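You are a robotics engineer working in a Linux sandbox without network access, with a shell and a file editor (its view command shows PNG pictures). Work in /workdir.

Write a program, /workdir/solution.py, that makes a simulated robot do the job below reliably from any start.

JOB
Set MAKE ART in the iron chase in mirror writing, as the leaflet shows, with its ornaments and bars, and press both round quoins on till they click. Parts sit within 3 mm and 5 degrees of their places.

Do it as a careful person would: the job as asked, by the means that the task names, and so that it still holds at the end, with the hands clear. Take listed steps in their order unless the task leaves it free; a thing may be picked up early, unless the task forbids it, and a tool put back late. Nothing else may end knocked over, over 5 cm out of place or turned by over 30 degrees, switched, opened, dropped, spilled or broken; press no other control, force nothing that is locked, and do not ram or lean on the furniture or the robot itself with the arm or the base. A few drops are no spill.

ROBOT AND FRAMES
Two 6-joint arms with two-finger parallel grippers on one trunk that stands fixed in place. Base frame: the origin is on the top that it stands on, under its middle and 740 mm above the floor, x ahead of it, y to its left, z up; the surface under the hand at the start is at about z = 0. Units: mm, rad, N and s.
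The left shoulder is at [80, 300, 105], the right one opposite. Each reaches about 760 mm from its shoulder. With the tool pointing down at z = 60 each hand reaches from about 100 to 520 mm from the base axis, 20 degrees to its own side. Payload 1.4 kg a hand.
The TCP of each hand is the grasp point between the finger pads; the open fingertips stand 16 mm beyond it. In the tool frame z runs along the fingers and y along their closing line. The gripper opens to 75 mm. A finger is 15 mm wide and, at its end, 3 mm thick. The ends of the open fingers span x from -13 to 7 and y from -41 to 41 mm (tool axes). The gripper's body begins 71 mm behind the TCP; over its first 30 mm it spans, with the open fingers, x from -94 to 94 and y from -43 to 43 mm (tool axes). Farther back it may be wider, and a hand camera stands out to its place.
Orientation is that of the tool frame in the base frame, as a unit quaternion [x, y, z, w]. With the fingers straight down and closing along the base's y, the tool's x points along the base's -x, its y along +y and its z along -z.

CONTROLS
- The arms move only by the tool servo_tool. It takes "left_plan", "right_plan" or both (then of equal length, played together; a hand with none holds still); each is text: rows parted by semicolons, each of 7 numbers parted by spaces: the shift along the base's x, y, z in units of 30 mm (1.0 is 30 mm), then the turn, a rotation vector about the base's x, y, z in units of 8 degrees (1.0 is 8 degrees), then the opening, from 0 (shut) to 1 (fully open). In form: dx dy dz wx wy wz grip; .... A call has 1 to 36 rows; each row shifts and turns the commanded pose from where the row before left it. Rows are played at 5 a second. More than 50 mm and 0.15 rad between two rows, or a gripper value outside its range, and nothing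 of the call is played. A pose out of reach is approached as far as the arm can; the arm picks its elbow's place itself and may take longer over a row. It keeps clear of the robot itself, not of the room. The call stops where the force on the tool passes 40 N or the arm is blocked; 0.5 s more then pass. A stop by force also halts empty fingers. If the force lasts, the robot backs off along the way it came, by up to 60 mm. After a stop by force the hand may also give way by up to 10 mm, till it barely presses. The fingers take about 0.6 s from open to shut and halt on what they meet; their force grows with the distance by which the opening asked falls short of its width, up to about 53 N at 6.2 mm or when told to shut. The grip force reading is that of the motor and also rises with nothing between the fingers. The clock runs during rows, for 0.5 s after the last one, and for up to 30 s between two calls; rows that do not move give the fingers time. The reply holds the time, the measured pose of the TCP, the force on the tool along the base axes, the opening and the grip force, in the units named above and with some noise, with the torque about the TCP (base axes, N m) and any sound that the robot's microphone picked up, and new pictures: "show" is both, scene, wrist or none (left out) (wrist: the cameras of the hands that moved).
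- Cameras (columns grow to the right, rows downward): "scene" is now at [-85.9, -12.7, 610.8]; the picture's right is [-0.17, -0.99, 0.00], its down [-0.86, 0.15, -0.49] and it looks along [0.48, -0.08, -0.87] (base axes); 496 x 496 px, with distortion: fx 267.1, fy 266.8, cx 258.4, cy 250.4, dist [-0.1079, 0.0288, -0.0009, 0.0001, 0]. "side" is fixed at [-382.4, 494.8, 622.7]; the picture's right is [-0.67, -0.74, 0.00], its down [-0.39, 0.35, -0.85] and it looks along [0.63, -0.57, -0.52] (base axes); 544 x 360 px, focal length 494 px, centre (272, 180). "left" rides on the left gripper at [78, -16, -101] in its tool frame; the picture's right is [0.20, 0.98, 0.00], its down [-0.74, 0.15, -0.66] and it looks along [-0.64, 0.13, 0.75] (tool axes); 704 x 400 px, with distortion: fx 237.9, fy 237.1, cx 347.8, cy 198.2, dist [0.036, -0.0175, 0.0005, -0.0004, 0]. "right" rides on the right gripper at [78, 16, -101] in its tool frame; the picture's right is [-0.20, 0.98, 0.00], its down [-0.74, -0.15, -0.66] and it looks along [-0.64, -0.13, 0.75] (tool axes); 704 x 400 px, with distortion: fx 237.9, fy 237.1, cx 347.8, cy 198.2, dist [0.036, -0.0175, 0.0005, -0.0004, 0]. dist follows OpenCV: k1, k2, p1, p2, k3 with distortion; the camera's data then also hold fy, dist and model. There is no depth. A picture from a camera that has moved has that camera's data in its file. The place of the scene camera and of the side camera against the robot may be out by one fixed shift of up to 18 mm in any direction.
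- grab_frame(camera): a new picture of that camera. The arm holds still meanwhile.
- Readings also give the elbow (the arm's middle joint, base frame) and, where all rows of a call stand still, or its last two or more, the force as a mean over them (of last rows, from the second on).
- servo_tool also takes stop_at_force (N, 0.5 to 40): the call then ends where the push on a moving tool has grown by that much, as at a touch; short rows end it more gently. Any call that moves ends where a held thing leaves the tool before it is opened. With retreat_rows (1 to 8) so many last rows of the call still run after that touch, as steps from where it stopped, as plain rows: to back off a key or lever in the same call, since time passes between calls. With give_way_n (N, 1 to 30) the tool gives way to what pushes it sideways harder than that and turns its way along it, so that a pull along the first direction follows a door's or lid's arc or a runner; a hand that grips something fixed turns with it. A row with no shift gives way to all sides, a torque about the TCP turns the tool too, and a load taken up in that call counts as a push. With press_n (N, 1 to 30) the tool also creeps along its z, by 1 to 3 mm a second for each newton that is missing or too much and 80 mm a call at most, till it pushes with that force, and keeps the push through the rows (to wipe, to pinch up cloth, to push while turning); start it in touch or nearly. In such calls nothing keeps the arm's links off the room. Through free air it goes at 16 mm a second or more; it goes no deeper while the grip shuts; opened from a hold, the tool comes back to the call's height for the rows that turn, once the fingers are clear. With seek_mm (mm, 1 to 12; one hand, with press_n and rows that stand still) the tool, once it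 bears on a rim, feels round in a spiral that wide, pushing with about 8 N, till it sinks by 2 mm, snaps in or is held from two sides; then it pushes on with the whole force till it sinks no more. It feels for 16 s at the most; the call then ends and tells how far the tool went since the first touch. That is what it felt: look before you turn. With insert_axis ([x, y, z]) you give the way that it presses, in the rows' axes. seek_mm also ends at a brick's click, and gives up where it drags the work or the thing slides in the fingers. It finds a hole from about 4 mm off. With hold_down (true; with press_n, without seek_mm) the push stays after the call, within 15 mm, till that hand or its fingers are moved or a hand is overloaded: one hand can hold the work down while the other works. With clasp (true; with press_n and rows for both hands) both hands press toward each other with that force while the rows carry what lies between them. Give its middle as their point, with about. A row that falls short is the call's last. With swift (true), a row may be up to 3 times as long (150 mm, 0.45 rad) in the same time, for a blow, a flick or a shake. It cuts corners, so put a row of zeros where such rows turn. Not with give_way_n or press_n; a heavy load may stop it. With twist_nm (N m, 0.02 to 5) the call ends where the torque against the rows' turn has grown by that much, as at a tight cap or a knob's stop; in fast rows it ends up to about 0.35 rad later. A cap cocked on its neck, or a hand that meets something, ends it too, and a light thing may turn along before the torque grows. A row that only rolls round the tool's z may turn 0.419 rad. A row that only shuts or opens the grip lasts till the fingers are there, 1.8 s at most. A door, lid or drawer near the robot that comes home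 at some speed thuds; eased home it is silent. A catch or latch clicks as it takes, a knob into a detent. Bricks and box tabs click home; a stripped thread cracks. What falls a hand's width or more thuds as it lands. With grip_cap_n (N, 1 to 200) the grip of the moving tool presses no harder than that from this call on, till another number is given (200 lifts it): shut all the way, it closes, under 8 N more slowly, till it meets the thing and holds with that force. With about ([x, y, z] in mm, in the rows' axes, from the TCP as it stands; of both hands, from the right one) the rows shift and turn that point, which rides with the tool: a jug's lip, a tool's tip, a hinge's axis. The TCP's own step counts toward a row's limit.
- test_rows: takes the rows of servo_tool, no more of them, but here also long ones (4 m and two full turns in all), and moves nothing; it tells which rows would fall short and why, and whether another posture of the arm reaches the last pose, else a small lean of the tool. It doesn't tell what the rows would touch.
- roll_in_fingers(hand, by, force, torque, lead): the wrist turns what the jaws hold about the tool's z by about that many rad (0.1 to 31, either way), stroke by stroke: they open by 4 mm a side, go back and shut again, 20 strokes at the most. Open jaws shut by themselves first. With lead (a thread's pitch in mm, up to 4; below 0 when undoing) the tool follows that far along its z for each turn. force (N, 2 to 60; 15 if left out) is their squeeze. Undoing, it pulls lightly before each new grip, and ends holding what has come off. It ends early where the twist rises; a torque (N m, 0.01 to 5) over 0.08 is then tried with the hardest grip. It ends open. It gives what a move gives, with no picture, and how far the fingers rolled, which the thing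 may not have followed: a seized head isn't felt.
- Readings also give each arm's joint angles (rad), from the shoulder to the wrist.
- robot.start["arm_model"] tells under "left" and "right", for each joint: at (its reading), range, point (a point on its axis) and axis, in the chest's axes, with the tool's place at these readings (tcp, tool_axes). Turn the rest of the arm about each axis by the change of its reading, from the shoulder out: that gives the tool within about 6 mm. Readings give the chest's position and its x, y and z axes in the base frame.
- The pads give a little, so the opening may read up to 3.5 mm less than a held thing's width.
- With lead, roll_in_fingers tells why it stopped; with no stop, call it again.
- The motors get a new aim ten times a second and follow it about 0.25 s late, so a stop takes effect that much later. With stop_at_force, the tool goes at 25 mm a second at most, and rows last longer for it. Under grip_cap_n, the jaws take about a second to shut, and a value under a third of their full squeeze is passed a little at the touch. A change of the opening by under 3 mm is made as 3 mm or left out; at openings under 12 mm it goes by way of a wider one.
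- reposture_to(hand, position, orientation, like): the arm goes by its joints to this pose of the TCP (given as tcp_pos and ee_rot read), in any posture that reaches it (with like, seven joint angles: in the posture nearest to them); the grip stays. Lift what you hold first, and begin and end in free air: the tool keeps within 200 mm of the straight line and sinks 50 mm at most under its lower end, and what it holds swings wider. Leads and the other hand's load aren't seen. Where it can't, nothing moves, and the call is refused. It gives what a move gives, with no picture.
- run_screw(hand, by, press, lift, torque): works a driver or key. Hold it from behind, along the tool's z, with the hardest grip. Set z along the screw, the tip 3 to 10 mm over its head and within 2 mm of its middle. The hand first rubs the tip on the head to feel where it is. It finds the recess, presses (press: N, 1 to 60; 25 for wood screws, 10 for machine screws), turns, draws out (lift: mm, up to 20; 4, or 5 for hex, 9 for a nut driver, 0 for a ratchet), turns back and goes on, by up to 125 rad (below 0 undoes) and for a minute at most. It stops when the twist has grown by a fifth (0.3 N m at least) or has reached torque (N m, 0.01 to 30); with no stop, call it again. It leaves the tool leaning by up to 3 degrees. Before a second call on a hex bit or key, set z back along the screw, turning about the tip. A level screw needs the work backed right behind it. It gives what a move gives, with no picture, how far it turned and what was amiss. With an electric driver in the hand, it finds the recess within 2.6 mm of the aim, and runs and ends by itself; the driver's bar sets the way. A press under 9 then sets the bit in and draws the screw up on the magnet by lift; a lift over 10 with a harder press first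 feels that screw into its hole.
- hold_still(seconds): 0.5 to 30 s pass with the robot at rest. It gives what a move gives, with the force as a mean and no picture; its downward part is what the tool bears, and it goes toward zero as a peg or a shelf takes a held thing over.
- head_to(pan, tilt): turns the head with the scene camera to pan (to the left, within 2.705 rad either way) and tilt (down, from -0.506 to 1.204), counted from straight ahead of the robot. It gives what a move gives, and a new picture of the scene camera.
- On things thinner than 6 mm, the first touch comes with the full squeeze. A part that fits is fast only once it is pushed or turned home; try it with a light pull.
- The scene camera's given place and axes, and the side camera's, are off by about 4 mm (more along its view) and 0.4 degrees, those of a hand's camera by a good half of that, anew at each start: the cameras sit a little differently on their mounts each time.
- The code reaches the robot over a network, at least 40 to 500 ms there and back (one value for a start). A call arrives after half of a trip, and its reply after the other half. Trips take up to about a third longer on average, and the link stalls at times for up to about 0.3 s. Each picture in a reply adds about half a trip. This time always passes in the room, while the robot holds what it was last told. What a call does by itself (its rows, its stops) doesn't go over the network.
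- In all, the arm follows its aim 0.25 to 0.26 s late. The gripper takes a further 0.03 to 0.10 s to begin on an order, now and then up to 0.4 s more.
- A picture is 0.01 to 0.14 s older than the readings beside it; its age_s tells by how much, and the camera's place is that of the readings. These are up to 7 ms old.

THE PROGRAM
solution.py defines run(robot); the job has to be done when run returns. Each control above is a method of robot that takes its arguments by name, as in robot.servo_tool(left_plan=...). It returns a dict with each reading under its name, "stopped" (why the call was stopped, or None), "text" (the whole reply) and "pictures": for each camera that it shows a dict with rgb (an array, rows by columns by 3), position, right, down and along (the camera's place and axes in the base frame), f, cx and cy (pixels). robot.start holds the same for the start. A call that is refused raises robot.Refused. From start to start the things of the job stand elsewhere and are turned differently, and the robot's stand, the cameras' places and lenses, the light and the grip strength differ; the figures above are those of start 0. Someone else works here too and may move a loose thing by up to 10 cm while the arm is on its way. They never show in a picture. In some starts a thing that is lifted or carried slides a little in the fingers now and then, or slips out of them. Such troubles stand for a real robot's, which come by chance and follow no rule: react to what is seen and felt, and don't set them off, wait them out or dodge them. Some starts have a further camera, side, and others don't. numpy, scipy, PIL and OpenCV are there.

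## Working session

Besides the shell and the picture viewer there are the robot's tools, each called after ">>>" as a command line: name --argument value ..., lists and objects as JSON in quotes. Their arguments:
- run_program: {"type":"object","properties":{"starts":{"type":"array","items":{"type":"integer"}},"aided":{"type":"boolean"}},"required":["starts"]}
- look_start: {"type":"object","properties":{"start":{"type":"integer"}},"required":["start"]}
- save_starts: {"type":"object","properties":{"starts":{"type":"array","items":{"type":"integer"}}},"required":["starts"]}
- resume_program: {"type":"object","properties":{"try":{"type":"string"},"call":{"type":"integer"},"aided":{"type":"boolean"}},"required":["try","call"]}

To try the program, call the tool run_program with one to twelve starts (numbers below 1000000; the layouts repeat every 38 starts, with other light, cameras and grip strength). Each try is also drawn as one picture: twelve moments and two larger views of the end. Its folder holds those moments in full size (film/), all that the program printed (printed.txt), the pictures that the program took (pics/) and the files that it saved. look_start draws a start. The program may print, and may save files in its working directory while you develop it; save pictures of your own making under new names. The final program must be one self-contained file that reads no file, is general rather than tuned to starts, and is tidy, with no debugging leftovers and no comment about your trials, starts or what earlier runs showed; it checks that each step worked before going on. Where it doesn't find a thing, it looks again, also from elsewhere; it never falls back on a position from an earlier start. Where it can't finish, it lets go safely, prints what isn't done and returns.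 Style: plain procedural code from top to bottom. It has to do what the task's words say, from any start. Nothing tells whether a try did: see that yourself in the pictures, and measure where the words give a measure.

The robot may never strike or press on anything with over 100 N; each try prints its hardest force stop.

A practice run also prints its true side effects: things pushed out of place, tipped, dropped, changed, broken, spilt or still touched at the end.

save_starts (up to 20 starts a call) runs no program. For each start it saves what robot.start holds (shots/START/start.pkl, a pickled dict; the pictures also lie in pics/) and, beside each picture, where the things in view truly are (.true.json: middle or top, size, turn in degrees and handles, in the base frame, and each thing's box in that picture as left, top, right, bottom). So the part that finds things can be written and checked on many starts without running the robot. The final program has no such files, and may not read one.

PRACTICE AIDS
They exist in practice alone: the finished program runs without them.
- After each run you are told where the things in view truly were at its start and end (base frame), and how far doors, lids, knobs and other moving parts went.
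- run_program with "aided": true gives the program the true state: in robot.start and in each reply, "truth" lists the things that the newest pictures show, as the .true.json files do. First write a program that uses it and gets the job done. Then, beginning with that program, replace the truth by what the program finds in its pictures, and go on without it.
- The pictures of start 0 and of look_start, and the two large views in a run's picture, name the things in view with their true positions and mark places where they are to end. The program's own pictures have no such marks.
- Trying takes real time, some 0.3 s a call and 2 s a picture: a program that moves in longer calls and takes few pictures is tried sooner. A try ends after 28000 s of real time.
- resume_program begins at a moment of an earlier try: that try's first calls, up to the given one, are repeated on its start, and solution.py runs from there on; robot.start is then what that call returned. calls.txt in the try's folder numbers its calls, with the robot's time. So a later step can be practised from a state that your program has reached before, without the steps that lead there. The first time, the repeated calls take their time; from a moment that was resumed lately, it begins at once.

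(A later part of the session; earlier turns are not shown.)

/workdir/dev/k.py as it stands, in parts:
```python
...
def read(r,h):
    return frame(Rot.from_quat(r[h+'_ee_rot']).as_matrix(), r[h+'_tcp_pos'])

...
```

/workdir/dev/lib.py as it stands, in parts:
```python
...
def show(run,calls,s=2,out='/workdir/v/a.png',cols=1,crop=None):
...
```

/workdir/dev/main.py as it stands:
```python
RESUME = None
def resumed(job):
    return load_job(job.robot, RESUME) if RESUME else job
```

```bash
cd /workdir; f=runs/060_start3060/trace.txt; grep -n "PLAN\|SETBACK\|CANNOT\|BARRED" $f | head -20 | cut -c1-200; n=$(grep -n "PLAN" $f | head -1 | cut -d: -f1); sed -n "$((n-12)),+50p" $f | cut -c1-230; for s in 20 58 96 2034 3022; do ls -d runs/*_start$s 2>/dev/null; done
```

```text
78:[1234 1763s] PLAN quoin right 8.8 26 32 27.53 [130.  80.]
104:[1249 1785s] SETBACK the fingers did not close on the quoin
163:[1258 1796s] SETBACK found no way to take the quoin
747:[1294 1845s] SETBACK found no way to take the quoin
1336:[1335 1907s] SETBACK found no way to take the quoin
1925:[1377 1969s] SETBACK found no way to take the quoin
2514:[1419 2031s] SETBACK found no way to take the quoin
3100:[1457 2087s] SETBACK found no way to take the quoin
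3689:[1498 2148s] SETBACK found no way to take the quoin
4279:[1540 2208s] SETBACK found no way to take the quoin
4867:[1580 2269s] SETBACK found no way to take the quoin
5458:[1622 2330s] SETBACK found no way to take the quoin
6048:[1664 2390s] SETBACK found no way to take the quoin
6636:[1702 2446s] SETBACK found no way to take the quoin
7225:[1744 2508s] SETBACK found no way to take the quoin
7813:[1784 2570s] SETBACK found no way to take the quoin
8399:[1822 2627s] SETBACK found no way to take the quoin
8990:[1864 2690s] SETBACK found no way to take the quoin
9577:[1904 2751s] SETBACK found no way to take the quoin
10165:[1944 2812s] SETBACK found no way to take the quoin
[1228 1761s]   send right [ 113.71 -392.64  131.35] lag [ 4.  7. 16. -3.  8. -3.] F None open 36.5 0.1
[1229 1762s]   send right [ 113.62 -392.56  131.36] lag [ 2.  7. 15. -3.  8. -4.] F [0.16, -0.16, 1.02] open 36.5 0.1
[1230 1763s]   send right [ 113.59 -392.49  131.36] lag [ 2.  8. 14. -4.  7. -4.] F [-0.21, -0.44, 1.2] open 36.5 0.1
[1230 1763s]  look #8 right
[1230 1763s]  fit quoin share 1.0 58 d [ 1.5  -0.29 -0.31  0.2   0.09  0.  ] sd [  0.47   0.22   1.26   6.02   6.01 133.35] at [ 103.64 -387.64    0.33] 107.28
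[1230 1763s] bore 0.051776886
[1231 1763s] TEXT test_rows ['every row is in reach']
[1231 1763s]  travel right 0.12 [2, 8, 28, 28] 0
[1232 1763s] TEXT test_rows ['every row is in reach']
[1233 1763s] TEXT test_rows ['every row is in reach']
[1234 1763s] TEXT test_rows ['every row is in reach']
[1234 1763s]  travel right 0.62 [8, 8, 28, 28] 2
[1234 1763s] PLAN quoin right 8.8 26 32 27.53 [130.  80.]
[1235 1770s]   send right [ 113.56 -392.18  131.01] lag [-0.  6. 13. -3.  7. -3.] F [-0.33, 0.09, 0.81] open 32.5 0.0
[1236 1770s] TEXT test_rows ['every row is in reach']
[1236 1770s]  travel right 0.12 [2, 8, 28, 28] 0
[1237 1770s] TEXT test_rows ['every row is in reach']
[1238 1773s]   send right [ 101.82 -389.53   59.38] lag [ -5.   6.  11. -11.   6.   9.] F [0.96, -0.21, 2.23] open 32.5 0.1
[1239 1774s]   send right [ 101.83 -389.42   59.4 ] lag [ -4.   4.  12. -12.   5.   7.] F [0.5, -0.12, 0.93] open 32.5 0.0
[1239 1774s]  look #9 right
[1239 1774s]  fit quoin share 0.89 56 d [ 1.78 -0.35 -0.44  0.64  0.03  0.01] sd [  0.21   0.58   0.99   5.92   5.99 133.35] at [ 103.44 -385.83    0.2 ] 107.28
[1239 1774s] bore 0.02754426
[1239 1774s]  settle 0 1.33 14.7 False
[1240 1774s] TEXT test_rows ['every row is in reach']
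[1241 1776s]   send right [ 102.16 -385.44   45.69] lag [  3.  -1.  11. -10.  -4. -11.] F [-0.68, -2.57, 0.98] open 32.5 0.0
[1241 1776s]  settle 1 1.85 0.57 True
[1242 1776s] TEXT test_rows ['every row is in reach']
[1243 1778s]   send right [ 101.49 -385.94   46.2 ] lag [  3.   0.  12. -11. -11. -11.] F [-0.15, -2.06, 1.3] open 32.5 0.0
[1243 1778s]  settle 2 1.01 1.06 True
[1243 1778s]  settle 0 1.01 21.06 True
[1244 1778s] TEXT test_rows ['every row is in reach']
[1245 1780s]   send right [  97.47 -387.19   25.37] lag [ -2.   4.  10. -17.  17.   3.] F [0.59, -0.34, 1.57] open 32.5 0.1
[1245 1780s]  settle 1 4.94 0.66 True
[1246 1780s] TEXT test_rows ['every row is in reach']
[1247 1782s]   send right [ 100.94 -387.31   24.15] lag [ -2.   3.  10. -14.   9.   3.] F [0.66, -0.09, 0.71] open 32.5 0.0
[1247 1782s]  settle 2 1.33 -0.54 True
[1248 1784s]   send right [ 101.51 -387.79   23.74] lag [ -1.   4.   9. -11.   7.  -0.] F [0.27, 0.01, 1.27] open 18.5 57.6
[1249 1785s]   send right [ 101.57 -387.34   23.87] lag [ -2.   4.   9. -12.   6.   2.] F [0.69, -0.36, 0.8] open 32.5 0.1
[1249 1785s] SETBACK the fingers did not close on the quoin
[1250 1785s] TEXT test_rows ['every row is in reach']
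[1251 1788s]   send right [ 102.22 -387.14   60.54] lag [-4.  6. -9.  6.  3.  2.] F [0.53, 2.72, -1.45] open 32.5 0.0
[1252 1789s]   send right [ 102.16 -386.58   60.96] lag [-2.  5. -8.  3.  1. -1.] F [-0.03, 0.91, -1.05] open 74.8 0.1
[1253 1789s] TEXT test_rows ['every row is in reach']
[1254 1791s]   send right [ 101.87 -385.47   68.31] lag [ -1. -12.  -4.   0.  -1.  -5.] F [0.06, -0.51, -1.6] open 74.8 0.1
[1255 1791s] TEXT test_rows ['every row is in reach']
[1255 1791s]  travel right 0.44 [-14, 8, 28, 28] 0
[1256 1791s] TEXT test_rows ['every row is in reach']
[1257 1795s]   send right [ 100.68 -377.66  130.63] lag [ -5.  -0.  -7.   6. -14. -12.] F [0.74, 0.46, -2.44] open 74.8 0.0
[1258 1796s]   send right [ 100.5  -377.65  130.63] lag [ -3.   0.  -8.   5. -13. -11.] F [-0.03, 0.41, -1.97] open 74.8 0.1
[1258 1796s]  look #10 right
[1258 1796s]  fit quoin share 0.59 45 d [-0.76 -0.13 -0.09  0.07 -0.14 -0.01] sd [  0.27   0.57   1.38   5.97   5.99 100.02] at [  99.46 -383.55   19.74] -37.48
runs/028_start20
runs/030_start20
runs/031_start20
runs/032_start20
runs/034_start20
```

```bash
cd /workdir; python3 - <<'E'
exec(open('dev/lib.py').read())
show('060_start3060',[8,9,10,11],s=1,cols=2)
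E
for r in 028 030 031 032 034; do echo == $r; grep -h "PLAN quoin\|SETBACK\|JUDGE" runs/${r}_start20/trace.txt | cut -c1-150 | tail -7; done; for s in $(ls runs | sed 's/.*start//' | sort -nu); do [ $((s%38)) = 20 ] && echo $s; done
```

```text
== 028
[9 16s] JUDGE worst 396.21 ['M [388.71  76.74] yaw -119 tilt 0 z [0.0, 23.0]', 'A [ 277.41 -117.61] yaw 134 tilt 0 z [0.0, 23.0]', 'K [212.09 132.07] 
== 030
== 031
[1000 1357s] PLAN quoin right 0.0 26 46 0.0 None
[1041 1424s] JUDGE worst 118.63 ['quoin [-95.74  70.04] yaw 0 tilt 0 z [5.0, 24.0]']
== 032
[1090 1501s] SETBACK found no way to take the quoin
[1095 1507s] SETBACK found no way to take the quoin
[1100 1514s] SETBACK found no way to take the quoin
[1105 1520s] SETBACK found no way to take the quoin
[1110 1526s] SETBACK found no way to take the quoin
[1115 1533s] SETBACK found no way to take the quoin
[1119 1539s] JUDGE worst 118.63 ['quoin [-95.74  70.04] yaw 0 tilt 0 z [5.0, 24.0]']
== 034
[136 239s] PLAN quoin [ 104.38 -387.52] right 9.77 26 32 17.25
20
3060
```

View /workdir/v/a.png

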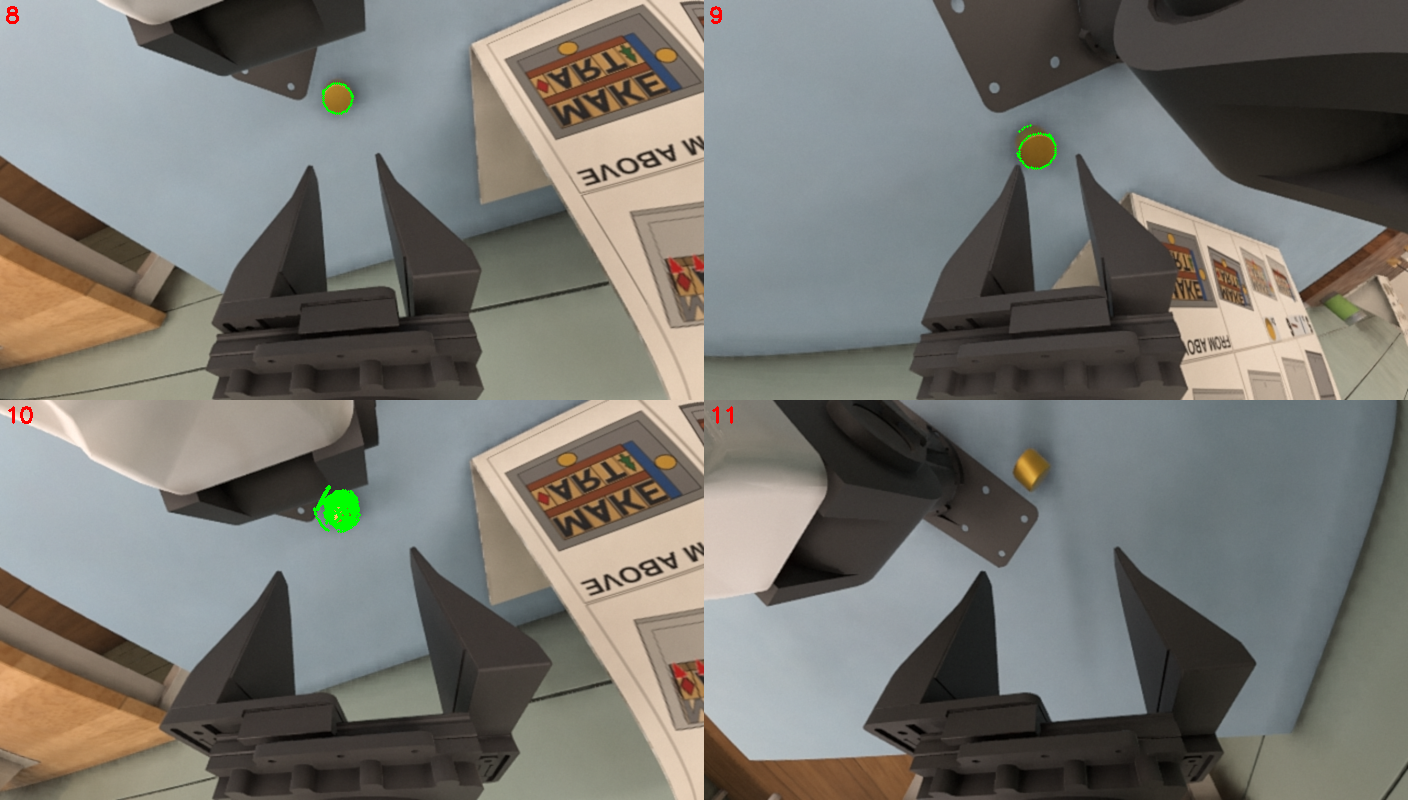

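```bash
cd /workdir; python3 - <<'E'
import glob,re,collections
T=collections.defaultdict(list)
for d in sorted(glob.glob('runs/0[3-6]*')):
    r,s=re.search(r'(\d+)_start(\d+)',d).groups()
    if int(r)<35: continue
    try: p=open(d+'/printed.txt').read()
    except: continue
    ok='The form is set' in p
    if not ok and 'Not done' not in p: continue
    T[int(s)%38].append(r[1:]+('' if ok else 'F')+('*'*min(3,p.count('Trying again')) if ok else ''))
for k in range(38): print(k,' '.join(T[k]))
E
sed -n '/PLAN quoin/,+32p' runs/034_start20/trace.txt | cut -c1-200; grep -h "PLAN" runs/0[45]*/trace.txt | awk '{for(i=1;i<=NF;i++) if($i=="left"||$i=="right"){ if ($(i+1)>4.9 && $(i+1)!=""){print}; break}}' | cut -c1-100 | sort -k4 | head -70
```

```text
0 35** 37* 51*** 55* 58
1 35 37* 51 55 58
2 37 51 55 58*
3 35 37 44 46 49*** 51 55 58
4 37F 38 39 46 48* 51 55* 58**
5 37** 51F 55 58
6 37* 51*** 55*
7 37** 51 55
8 37 51 56***
9 37 47 51** 56***
10 41 51 56F 57***
11 38 39 41F 44 46 47 48* 52*** 56***
12 41 52F 53F 56***
13 35 41* 52*** 57***
14 35 41 52*** 57***
15 41 52*** 57***
16 41 44 52F 54*** 57***
17 41 52*** 57***
18 41 52*** 57***
19 38 39 40 41* 52*** 57***
20 59F 60F
21 41* 52*** 59
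22 46 47 48 52*** 59*
23 48* 54*** 59
24 36 48* 54*** 59*
25 36 48* 54*** 59
26 35 36* 46 48* 54*** 59*
27 36 47 48* 54*** 59***
28 35* 36 48F 49 49*** 49 49* 49* 50 51* 54*** 59*
29 35* 35 35 36* 48 54F 56*** 59*
30 36 44 48* 54F
31 36 48* 54F 56***
32 36 38 39 40 54*** 58***
33 36 47 54F 56*** 58
34 36* 55 58F
35 36 46 55 58*
36 35* 37** 55 58
37 37* 55* 58
[136 239s] PLAN quoin [ 104.38 -387.52] right 9.77 26 32 17.25
[137 246s]   send right [ 105.4  -433.77  128.29] lag [-1.  0.  8. -0.  5.  2.] F [-0.2, 0.42, 0.89] open 31.7 0.1
[138 246s] TEXT test_rows ['every row is in reach']
[138 246s]  travel right 0.06 [1, -4, 16, 1] 0
[139 246s] TEXT test_rows ['every row is in reach']
[140 250s]   send right [ 108.34 -388.82   55.42] lag [  1.   5.  11. -10.  -8.  15.] F [-0.22, -0.38, 1.6] open 31.7 0.2
[141 251s]   send right [ 108.33 -388.72   55.32] lag [ 1.  5. 10. -9. -8. 13.] F [-0.42, -0.49, 1.35] open 31.7 0.0
[141 251s]  look #29 right
[141 251s]  fit quoin share 1.0 58 d [-3.67  1.03  0.12 -0.53  0.   -0.29] sd [  0.23   0.22   1.08   7.19   6.61 133.4 ] at [ 100.94 -385.9     0.12] -9.48
[141 251s]  fit long bar share 0.98 163 d [ 2.84 -0.41 -0.44 -2.27  1.99 -1.92] sd [0.52 0.27 1.13 5.61 7.11 2.38] at [ 192.07 -250.98   -0.44] 42.03
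[141 251s]  settle 0 4.28 13.39 False
[142 251s] TEXT test_rows ['every row is in reach']
[143 253s]   send right [ 103.14 -386.26   42.02] lag [ -6. -11.   8.  -7.  -8.   6.] F [2.89, -1.44, -0.08] open 31.7 0.1
[143 253s]  settle 1 1.02 -0.59 True
[143 253s]  settle 0 1.02 19.41 True
[144 253s] TEXT test_rows ['every row is in reach']
[145 255s]   send right [ 102.97 -387.59   21.42] lag [-2.  9.  3. -4. -3. -2.] F [-0.36, 0.08, 1.14] open 31.7 0.1
[145 255s]  settle 1 1.16 -0.56 True
[146 257s]   send right [ 102.51 -387.31   21.19] lag [-0.  4.  3. -5. -3. -4.] F [-0.37, 1.26, 1.56] open 24.5 58.0
[147 257s] TEXT test_rows ['every row is in reach']
[148 259s]   send right [ 104.92 -388.96   57.41] lag [ -6. -13.  -8.  24.  -4.   6.] F [-0.33, 0.61, -2.18] open 24.5 58.0
[149 260s]   send right [ 104.92 -388.96   57.41] lag [ -6. -13.  -8.  24.  -4.   6.] F [0.09, 0.21, -2.41] open 24.5 58.2
[149 260s]  look #30 right
[149 260s]  fit quoin share 0.98 40 d [ 0.33 -0.28  0.68  3.92  5.66 -0.  ] sd [ 0.48  0.27  1.17 13.47 25.11 10.  ] at [ 102.95 -388.2    36.77] -10.29
[150 260s] TEXT test_rows ['every row is in reach']
[151 262s]   send right [ 106.56 -390.26   58.43] lag [ -1. -18.  -4.  15.  -7.   1.] F [0.03, 0.5, -2.62] open 24.5 58.4
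[152 262s] TEXT test_rows ['every row is in reach']
[153 262s] TEXT test_rows ['every row is in reach']
[153 262s]  travel right -0.12 [5, 1, 19, 5] 2
[154 262s] TEXT test_rows ['every row is in reach']
[155 273s]   send right [ 145.8  -139.61  363.24] lag [  4.  -1. -13.  -4.   5.   5.] F None open 24.5 58.4
[156 279s]   send right [305.22  80.85  51.05] lag [  3.   9. -10.   4. -26.   4.] F [-1.4, -7.78, -1.29] open 24.3 58.0
[157 280s]   send right [305.22  80.85  51.05] lag [  3.   9. -10.   4. -15.   4.] F [-0.54, -5.01, -0.88] open 24.3 58.1
[522 760s] PLAN A left 5.42 34 54 8.98 [430. 110.]
[338 667s] PLAN A left 6.09 34 54 10.04 [220. 200.]
[498 862s] PLAN A left 6.09 34 54 10.24 [220. 200.]
[341 594s] PLAN A left 6.09 34 54 10.9 [220. 200.]
[350 620s] PLAN A left 6.09 34 54 10.93 [220. 200.]
[382 638s] PLAN A left 6.09 34 54 9.88 [220. 200.]
[338 577s] PLAN A left 6.09 34 54 9.96 [220. 200.]
[352 642s] PLAN A left 7.27 34 54 11.09 [220. 200.]
[359 660s] PLAN A left 7.27 34 54 11.14 [220. 290.]
[576 864s] PLAN A left 8.97 34 54 15.87 [430. 110.]
[129 233s] PLAN E (np.float64(48.0), np.float64(-11.0)) right 17.16 42 62 33.08
[113 201s] PLAN E (np.float64(48.0), np.float64(-6.0)) right 11.83 42 62 23.13
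[125 224s] PLAN E (np.float64(48.0), np.float64(0.0)) right 9.36 42 62 23.55
[301 438s] PLAN E left 11.34 42 62 32.04 [220. 140.]
[227 413s] PLAN E left 11.34 42 62 57.19 [220. 170.]
[233 368s] PLAN E left 11.78 28 48 45.46 [220. 170.]
[449 784s] PLAN R left 5.42 42 62 5.72 None
[458 931s] PLAN R left 5.42 42 62 5.72 None
[645 1145s] PLAN R left 5.42 42 62 6.98 None
[431 708s] PLAN R right 6.86 42 56 11.33 [ 400. -280.]
[429 682s] PLAN R right 6.86 42 56 11.37 [ 250. -400.]
[507 926s] PLAN R right 7.14 42 48 13.77 [130. 110.]
[171 321s] PLAN T (np.float64(48.0), np.float64(11.0)) right 18.25 42 62 25.15
[553 987s] PLAN T left 5.42 30 50 8.79 [430. 140.]
[475 868s] PLAN T left 5.42 30 50 9.01 [430. 140.]
[434 910s] PLAN T left 6.59 30 50 17.35 [460. 170.]
[417 924s] PLAN T left 6.59 30 50 17.47 [460. 170.]
[2950 5543s] PLAN T right 8.8 42 48 17.32 [ 220. -100.]
[356 657s] PLAN diamond left 10.95 20 40 14.44 [220. 290.]
[343 591s] PLAN diamond left 10.95 20 40 18.43 [220. 290.]
[356 681s] PLAN diamond left 10.95 20 40 18.47 [220. 290.]
[287 491s] PLAN diamond left 7.19 42 51 9.22 None
[287 567s] PLAN diamond left 7.19 42 51 9.22 None
[329 549s] PLAN diamond left 7.19 42 51 9.22 None
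[332 599s] PLAN diamond right 10.88 42 56 15.03 [ 190. -220.]
[473 760s] PLAN diamond right 6.09 20 40 7.33 None
[455 657s] PLAN diamond right 7.27 20 40 7.4 None
[207 396s] PLAN long bar (np.float64(40.0), np.float64(0.0)) right 6.82 14 34 19.85
[108 177s] PLAN long bar (np.float64(48.0), np.float64(0.0)) left 8.56 14 34 12.57
[146 254s] PLAN quoin (np.float64(48.0), np.float64(-11.0)) left 16.6 26 46 27.64
[274 530s] PLAN quoin (np.float64(48.0), np.float64(-6.0)) right 10.27 26 46 25.44
[253 489s] PLAN quoin (np.float64(48.0), np.float64(11.0)) right 16.6 26 46 28.49
[261 505s] PLAN quoin (np.float64(48.0), np.float64(11.0)) right 16.6 26 46 34.61
[653 1385s] PLAN side bar right 8.08 14 20 15.75 [ 430. -130.]
[866 1853s] PLAN side bar right 8.08 14 20 17.6 [ 430. -190.]
[545 1127s] PLAN tree right 5.42 20 40 6.58 None
[560 1024s] PLAN tree right 6.59 20 40 7.4 None
```

```bash
cd /workdir && ls && wc -l src/* && cat build.sh && ls runs | tail -20
```

```text
__pycache__
allt.pkl
build.sh
dev
fing.pkl
leaflets.pkl
parts.pkl
parts2.pkl
pics
rect.py
runs
shots
solution.py
src
start0
stats.py
t.sh
v
views.pkl
views2.pkl
    80 src/10_head.py
   124 src/20_geom.py
   238 src/30_edges.py
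   145 src/40_room.py
   321 src/50_move.py
   247 src/60_look.py
   334 src/70_find.py
   266 src/80_plan.py
   251 src/85_work.py
   113 src/87_quoin.py
   114 src/88_fallen.py
   195 src/90_run.py
  2428 total
#!/bin/bash
# usage: build.sh dev/main.py  (dev build)  |  build.sh final
cd /workdir
if [ "$1" = final ]; then cat src/*.py | grep -v '#D$' > solution.py; else cat src/*.py dev/hooks.py "$@" > solution.py; fi
python3 -m py_compile solution.py
058_start2049
058_start2050
058_start2051
058_start2052
058_start2053
058_start2054
058_start2055
058_start2056
058_start2057
059_start3060
059_start3061
059_start3062
059_start3063
059_start3064
059_start3065
059_start3066
059_start3067
059_start3068
059_start3069
060_start3060
```

```bash
cd /workdir && cat src/10_head.py src/20_geom.py src/40_room.py
```

```text
"""Sets the printing form MAKE ART in the iron chase and locks it with the two quoins.

Units are mm, rad and N. Poses are 4 x 4 matrices. The frame of the chase and of each part has its
origin in the middle of its underside, x along the lines of type and y up the letters.
"""
import re
from itertools import combinations, product, takewhile
from types import SimpleNamespace as Record

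import cv2
import numpy as np
from scipy.ndimage import gaussian_filter1d, label, maximum_filter1d
from scipy.spatial.transform import Rotation

# ---------------------------------------------------------------- the form, as the leaflet shows it

OUTER, INNER, WALL_TOP, FLOOR = (102.5, 83.8), (88.5, 69.8), 13., 5.
PINS, PIN_TOP = ((-75.5, 14.2), (20.5, -56.8)), 15.
BLOCK_TOP, GLYPH_TOP, QUOIN_FOOT, BORE = 21., 23.2, 11.1, 4.
SIZE = {'M': (40, 42, BLOCK_TOP), 'A': (34, 42, BLOCK_TOP), 'K': (33, 42, BLOCK_TOP), 'E': (28, 42, BLOCK_TOP),
        'R': (32, 42, BLOCK_TOP), 'T': (30, 42, BLOCK_TOP), 'diamond': (20, 42, BLOCK_TOP),
        'tree': (20, 42, BLOCK_TOP), 'long bar': (136, 14, 14), 'side bar': (110, 14, 14), 'quoin': (26, 26, 19)}
HALF_TURN_ALIKE = ('diamond', 'long bar', 'side bar')
LENGTHWISE = {'long bar': 0, 'side bar': 1}   # the chase's axis along which a bar lies
GLYPHS = {
    'M': [[(-18, 18.6), (-18, -18.4), (-11.1, -18.4), (-10.7, 6.7), (-3.4, -12.8), (3.4, -12.8), (10.7, 6.7),
           (11.1, -18.4), (18, -18.4), (18, 18.6), (7.3, 18.6), (0, -2.5), (-7.3, 18.6)]],
    'A': [[(-3.8, 18.5), (-14.9, -18.3), (-7.3, -18.3), (-5.1, -11), (5.1, -11), (7.3, -18.3), (14.9, -18.3),
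           (3.8, 18.5)], [(0, 5.4), (3, -4.4), (-3, -4.4)]],
    'K': [[(14.3, 18.4), (7.3, 18.4), (7.2, .8), (-5.4, 18.4), (-13.6, 18.4), (-3.5, 3.7), (-14.2, -18.3),
           (-6, -18.3), (1.8, -2.9), (7.3, -4.2), (7.3, -18.3), (14.3, -18.3)]],
    'E': [[(11.9, 18.3), (-11.9, 18.3), (-11.9, 11.5), (4.9, 11.5), (4.9, 3.2), (-8.2, 3.2), (-8.2, -3.2),
           (4.9, -3.2), (4.9, -11.5), (-11.9, -11.5), (-11.9, -18.3), (11.9, -18.3)]],
    'R': [[(13.8, 18.5), (-1.7, 18.5), (-7.9, 16.9), (-12, 12.8), (-13.7, 7.6), (-12.1, 1.9), (-6.3, -3.3),
           (-14, -18.5), (-5.8, -18.5), (1.7, -3.7), (6.7, -3.8), (6.7, -18.5), (13.8, -18.5)],
          [(-6.2, 10), (-2.2, 12), (6.7, 11.9), (6.7, 2.8), (-3.3, 2.9), (-6.3, 5.8)]],
    'T': [[(-12.9, 18.4), (-12.9, 11.2), (-3.6, 11.2), (-3.6, -18.5), (3.6, -18.5), (3.6, 11.2), (12.9, 11.2),
           (12.9, 18.4)]],
    'diamond': [[(0, 15), (-8, 0), (0, -15), (8, 0)]],
    'tree': [[(0, 18.8), (-5.6, 2), (-2.6, 1.4), (-7.8, -11.4), (-2, -11.7), (-1.9, -19), (1.9, -19), (2, -11.7),
              (7.8, -11.4), (2.6, 1.4), (5.6, 2)]]}
# Kind, x, y and turn of each place in the chase, in the leaflet's order.
PLACES = (('M', 68.5, 48.8, 0), ('A', 31.5, 48.8, 0), ('K', -2, 48.8, 0), ('E', -32.5, 48.8, 0),
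          ('long bar', 20.5, 20.8, 0),
          ('diamond', 78.5, -7.2, 0), ('A', 51.5, -7.2, 0), ('R', 18.5, -7.2, 0), ('T', -12.5, -7.2, 0),
          ('tree', -37.5, -7.2, 0),
          ('long bar', 20.5, -35.2, 0), ('side bar', -54.5, 14.8, np.pi / 2),
          ('quoin', *PINS[0], 0), ('quoin', *PINS[1], 0))
QUOIN_PLACES = [12, 13]

# ---------------------------------------------------------------- the robot

HANDS = ('left', 'right')
BASE = {'left': np.array([60., 300., 105.]), 'right': np.array([60., -300., 105.])}
JOINT_AT = np.array([[0, 0, 0], [20, 0, 0], [20, 0, 264], [265, 0, 324], [265, 0, 250], [265, 0, 250]], float)
JOINT_AXIS = np.array([[0, 0, 1], [0, 1, 0], [0, 1, 0], [0, 1, 0], [1, 0, 0], [0, 0, 1]], float)
JOINT_LOW = np.array([-2.55, -1.50, -1.17, -3.05, -1.48, -2.05])
JOINT_HIGH = np.array([2.55, 2.0, 1.45, -0.04, 1.48, 2.05])
# How far a joint's command has to lead it, backward and forward, and how much more for each mm of reach.
FRICTION = np.array([[-.0045, -.002, -.009, -.008, -.006, -.0065], [.0045, .006, .008, .005, .006, .0065]])
PER_REACH = np.array([[0, -3.6e-5, 0, 0, 0, 0], [0, 1.1e-5, 1.4e-5, 0, 0, 0]])
BACKLASH = np.array([.003, .0015, 0, 0, 0, 0])         # how far a link trails its motor
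STIFFNESS = np.array([80, 80, 80, 10, 10, 10]) * 1e3   # N mm for each rad that a joint is held off its command
SHOULDER, WRIST = [1], [3, 4, 5]
TIP, WRIST_AT = np.array([0., 0., 18.]), np.array([-44, 0, -166.3])   # in the tool's frame
DOWN = np.diag([-1., 1., -1.])
# Outline of a finger as its camera sees it: tool x, distance from its gripping face, tool z.
FINGER = np.array([[-47.2, 2.1, -33], [-10.7, -.1, 8], [-1.8, .2, 16], [5.2, 1.4, 16], [6.3, 2.5, 16],
                   [6.5, 7.5, -12.5], [6.7, 21.4, -46]])
MOUNT = {'left': ((-.599, -.4884, 1.3038), (78, -16, -101)), 'right': ((-.5152, -.6325, 1.6896), (78, 16, -101))}


class GiveUp(Exception):
    """The job can't be carried on."""


class Setback(Exception):
    """A step didn't work; it can be tried anew after a fresh look."""


# ---------------------------------------------------------------- geometry

def rot(vector):
    return cv2.Rodrigues(np.asarray(vector, float))[0]


def turn_of(R):
    return Rotation.from_matrix(R).as_rotvec()


def frame(R=np.eye(3), p=(0, 0, 0)):
    T = np.eye(4)
    T[:3, :3], T[:3, 3] = R, p
    return T


def shift(x, y, z):
    return frame(p=(x, y, z))


def flat(x, y, yaw, z=0.):
    return frame(rot([0, 0, yaw]), (x, y, z))


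def inv(T):
    return frame(T[:3, :3].T, -T[:3, :3].T @ T[:3, 3])


def apply(T, points):
    return np.asarray(points, float) @ T[:3, :3].T + T[:3, 3]


def nudged(T, twist):
    return T @ frame(rot(twist[3:]), twist[:3])


def twist_between(A, B):
    D = inv(A) @ B
    return np.r_[D[:3, 3], turn_of(D[:3, :3])]


def yaw_of(T):
    return np.arctan2(T[1, 0] - T[0, 1], T[0, 0] + T[1, 1])


def levelled(T, z=0.):
    return flat(T[0, 3], T[1, 3], yaw_of(T), z)


def wrap(angle, period=2 * np.pi):
    return (angle + period / 2) % period - period / 2


def tool(p, yaw, lean=0., side=0.):
    """A tool pose with the fingers down; lean swings them away from the camera, side along their closing line."""
    return frame(rot([0, 0, yaw]) @ rot([0, -lean, 0]) @ rot([side, 0, 0]) @ DOWN, p)


def chain(hand, q):
    """The tool pose at joint angles q, with a point on each joint's axis and that axis."""
    G, points, axes = frame(p=BASE[hand]), [], []
    for at, axis, angle in zip(JOINT_AT, JOINT_AXIS, q):
        points.append(apply(G, at))
        axes.append(G[:3, :3] @ axis)
        R = rot(axis * angle)
        G = G @ frame(R, at - R @ at)
    return G @ frame(DOWN, (221, 0, 83.7)), np.array(points), np.array(axes)


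def fk(hand, q):
    return chain(hand, q)[0]


def ik(hand, T):
    """Joint angles for one tool pose or a stack of them."""
    wrist = T[..., :3, :3] @ WRIST_AT + T[..., :3, 3] - BASE[hand]
    yaw = np.arctan2(wrist[..., 1], wrist[..., 0])
    R, c, s = T[..., :3, :3] @ DOWN, np.cos(yaw)[..., None], np.sin(yaw)[..., None]
    ahead, across = c * R[..., 0, :] + s * R[..., 1, :], c * R[..., 1, :] - s * R[..., 0, :]
    side = -np.arcsin(np.clip(across[..., 2], -1, 1))
    pitch = np.arctan2(ahead[..., 2], R[..., 2, 2])
    roll = np.arctan2(across[..., 0], across[..., 1])
    r = np.hypot(wrist[..., 0], wrist[..., 1]) - 20 + 74 * np.sin(pitch)
    z = wrist[..., 2] + 74 * np.cos(pitch)
    upper, fore = 264., np.hypot(245, 60)
    bend = np.arccos(np.clip((r * r + z * z - upper ** 2 - fore ** 2) / (2 * upper * fore), -1, 1))
    shoulder = np.arctan2(r, z) - np.arctan2(fore * np.sin(bend), upper + fore * np.cos(bend))
    elbow = bend - np.arctan2(245, 60)
    return np.stack([yaw, shoulder, elbow, pitch - shoulder - elbow, side, roll], -1)


def joint_room(q):
    return np.minimum(q - JOINT_LOW, JOINT_HIGH - q).min(-1)


def box(pose, low, high):
    return inv(pose), np.array(low, float), np.array(high, float)


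def part_box(kind, pose):
    x, y, z = SIZE[kind]
    return box(pose, (-x / 2, -y / 2, 0), (x / 2, y / 2, z))


def chase_boxes(pose):
    (ox, oy), (ix, iy) = OUTER, INNER
    return [box(pose, (-ox, iy, 0), (ox, oy, WALL_TOP)), box(pose, (-ox, -oy, 0), (ox, -iy, WALL_TOP)),
            box(pose, (ix, -oy, 0), (ox, oy, WALL_TOP)), box(pose, (-ox, -oy, 0), (-ix, oy, WALL_TOP)),
            box(pose, (-ox, -oy, 0), (ox, oy, FLOOR))]


def hidden(eye, points, boxes):
    """Which points have one of the boxes between them and the eye."""
    out = np.zeros(len(points), bool)
    for into, low, high in boxes:
        start = apply(into, eye)
        way = apply(into, points) - start
        way[np.abs(way) < 1e-9] = 1e-9
        a, b = (low + .15 - start) / way, (high - .15 - start) / way
        enter, leave = np.minimum(a, b).max(1), np.maximum(a, b).min(1)
        out |= (enter < leave) & (enter < .999) & (leave > 0)
    return out


# ---------------------------------------------------------------- room for the hand

def finger_points(opening):
    """Points all over both fingers, in the tool's frame."""
    points = []
    for height in (0, 2, 4, 7, 10, 13, 16, 19, 23, 28, 36, 46, 52, 59, 70):
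        thick = np.interp(height, (0, 28.5, 62, 70), (3, 7.5, 21.4, 26))
        back = np.interp(height, (0, 8, 36, 46, 59, 70), (-2, -11, -37, -52, -80, -92))
        for x in np.linspace(back, 6.5, int(min((6.5 - back) / 4, 6)) + 2):
            points += [(x, side * (opening / 2 + depth), 16 - height) for side in (-1, 1) for depth in (0, thick)]
    return np.array(points)


def hand_balls(hand, opening):
    """The hand and wrist as rows of centre and radius, in the tool's frame."""
    fingers = finger_points(opening)
    body = [(x, y, -87, 20) for x in (-74, -52, -30, -8) for y in (-44, -22, 0, 22, 44)]
    body += [(-44, 0, z, 42) for z in (-130, -165, -200, -240)]
    body += [(*MOUNT[hand][1], 18), (50, MOUNT[hand][1][1], -110, 14), (20, MOUNT[hand][1][1], -115, 14)]
    return np.vstack([np.c_[fingers, np.zeros(len(fingers))], body])


def part_balls(kind, pose):
    """Points on a part's lower and upper rim, as balls without radius."""
    x, y, z = np.array(SIZE[kind]) * (.5, .5, 1)
    rims = [circle(0, 0, h, x, 16) if kind == 'quoin' else outline(corners(x, y, h), 4) for h in (0, z)]
    points = np.vstack([rim[:, :3] for rim in rims] + ([] if kind == 'quoin' else [corners(x, y, 0)]))
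    return np.c_[apply(pose, points), np.zeros(len(points))]


def middle_of(kind, pose):
    return apply(pose, (0, 0, SIZE[kind][2] / 2))


def toppled(part):
    return part.pose[2, 2] < .7


def grounded(kind, R, point=(0, 0, 0)):
    """The pose of a part that is turned by R and touches the level of a point, with its middle over that point."""
    rims = part_balls(kind, np.eye(4))[:, :3] * (1, 1, GLYPH_TOP / BLOCK_TOP if kind in GLYPHS else 1)
    return frame(R, point - middle_of(kind, frame(R)) * (1, 1, 0) - (0, 0, (rims @ R[2]).min()))


def at_rest(kind, pose, level=0.):
    """The pose in which a part comes to lie on a level, on the side that is lowest now."""
    if pose[2, 2] > .7:
        return levelled(pose, level)
    up = pose[2, :3]
    side = up * (1, 1, 0) if kind == 'quoin' and abs(up[2]) < .7 else up * (np.abs(up) == np.abs(up).max())
    R = pose[:3, :3] @ rot(np.cross(side / np.linalg.norm(side), up))
    return grounded(kind, R, np.r_[middle_of(kind, pose)[:2], level])


def lie_of(part):
    """The pose of a part as it lies, without its place and its turn about the upright."""
    R = at_rest(part.kind, part.pose)[:3, :3]
    x, y, _ = R[:, 2 if abs(R[2, 2]) < .7 else 0]
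    return grounded(part.kind, rot([0, 0, -np.arctan2(y, x)]) @ R)


def distances(points, boxes):
    """How far each point is from the nearest box; inside one it is below zero."""
    least = np.full(points.shape[:-1], np.inf)
    for into, low, high in boxes:
        local = apply(into, points)
        beyond = np.maximum(low - local, local - high)
        least = np.minimum(least, np.linalg.norm(np.maximum(beyond, 0), axis=-1) + np.minimum(beyond.max(-1), 0))
    return least


def clearance(poses, balls, boxes):
    """The least distance between the boxes and the balls, carried to each of the poses."""
    return (distances(np.array([apply(T, balls[:, :3]) for T in poses]), boxes) - balls[:, 3]).min()


def lowest(pose, balls):
    return (apply(pose, balls[:, :3])[:, 2] - balls[:, 3]).min()


def robot_boxes():
    """The mast of the head and the feet of the arms."""
    boxes = [box(flat(0, 0, yaw), (-52, -52, -50), (52, 22, 60)) for yaw in np.arange(8) * np.pi / 4]
    boxes.append(box(frame(rot([0, -.28, 0]), (0, 0, 40)), (-32, -32, 0), (32, 32, 600)))
    for hand in HANDS:
        foot = shift(*BASE[hand][:2], 0)
        boxes += [box(foot, (-52, -52, -50), (52, 52, 150)), box(foot, (-42, -105, -50), (42, 105, 22))]
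    return boxes


def drawn_back(boxes, part):
    """The boxes, each made so much narrower that it is clear of a part which seems to reach into it."""
    rim = part_balls(part.kind, part.pose)[:, :3] * (1, 1, 0)
    backs = [max(0., 5 - distances(rim, [one]).min()) * np.array([1, 1, 0]) for one in boxes]
    return [(into, low + back, high - back) for (into, low, high), back in zip(boxes, backs)]


def pose_of(job, part):
    return part.pose if part.seat is None else job.chase @ part.seat


def obstacles(job, arm=None, near=None, without=None):
    """Boxes for all that the arm's hand must not meet; with near, parts far from that point are left out."""
    boxes = drawn_back(robot_boxes(), without) if without is not None and without.seat is None else robot_boxes()
    boxes += job.furniture + chase_boxes(job.chase)[:4]
    boxes += [box(flat(*BASE[other.hand][:2], other.rest), (-170, -65, 125), (265, 65, 480))
              for other in job.arms.values() if arm is not None and other is not arm]
    boxes += [box(job.chase, (x - 3, y - 3, 0), (x + 3, y + 3, PIN_TOP)) for x, y in PINS]
    for part in job.parts:
        if part is without or part.held:
            continue
        pose = pose_of(job, part)
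        if near is None or np.linalg.norm(pose[:2, 3] - near[:2]) < 220:
            into, low, high = part_box(part.kind, pose)
            boxes.append((into, low, high + (0, 0, 1.5 if part.kind in GLYPHS else 0)))
    return boxes


def foot_room(hand, poses):
    """About how much nearer to the foot of an arm the robot would let this hand come, at each of the poses."""
    balls = np.array([(-20, 22, -54, 108), (-20, -22, -54, 108), (*MOUNT[hand][1], 76), (-2, 0, 6, 75)])
    points = np.einsum('pij,nj->pni', poses[:, :3, :3], balls[:, :3]) + poses[:, None, :3, 3]
    points -= np.where(points[..., 1:2] > 0, BASE['left'], BASE['right'])
    points[..., 2] = np.maximum(points[..., 2] - 19, 0)
    return (np.linalg.norm(points, axis=2) - balls[:, 3]).min(1)


def wrist_room(job, hand, poses):
    """How far the housing that stands out ahead of the wrist is from the leaflet and the wall, at each pose."""
    poses = np.array(poses)
    joints = ik(hand, poses)
    yaw, pitch = joints[:, 0], joints[:, 1:4].sum(1)
    ahead = np.c_[np.cos(yaw) * np.cos(pitch), np.sin(yaw) * np.cos(pitch), -np.sin(pitch)]
    return distances(poses[:, :3, :3] @ WRIST_AT + poses[:, :3, 3] + 50 * ahead, job.furniture) - 55


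def reachable(job, arm, poses, margin=.04):
    poses = np.array(poses)
    return (joint_room(ik(arm.hand, poses) - job.belief[arm.slots]) > margin) & (foot_room(arm.hand, poses) > -20)


def raised(pose, by):
    return shift(0, 0, by) @ pose
```

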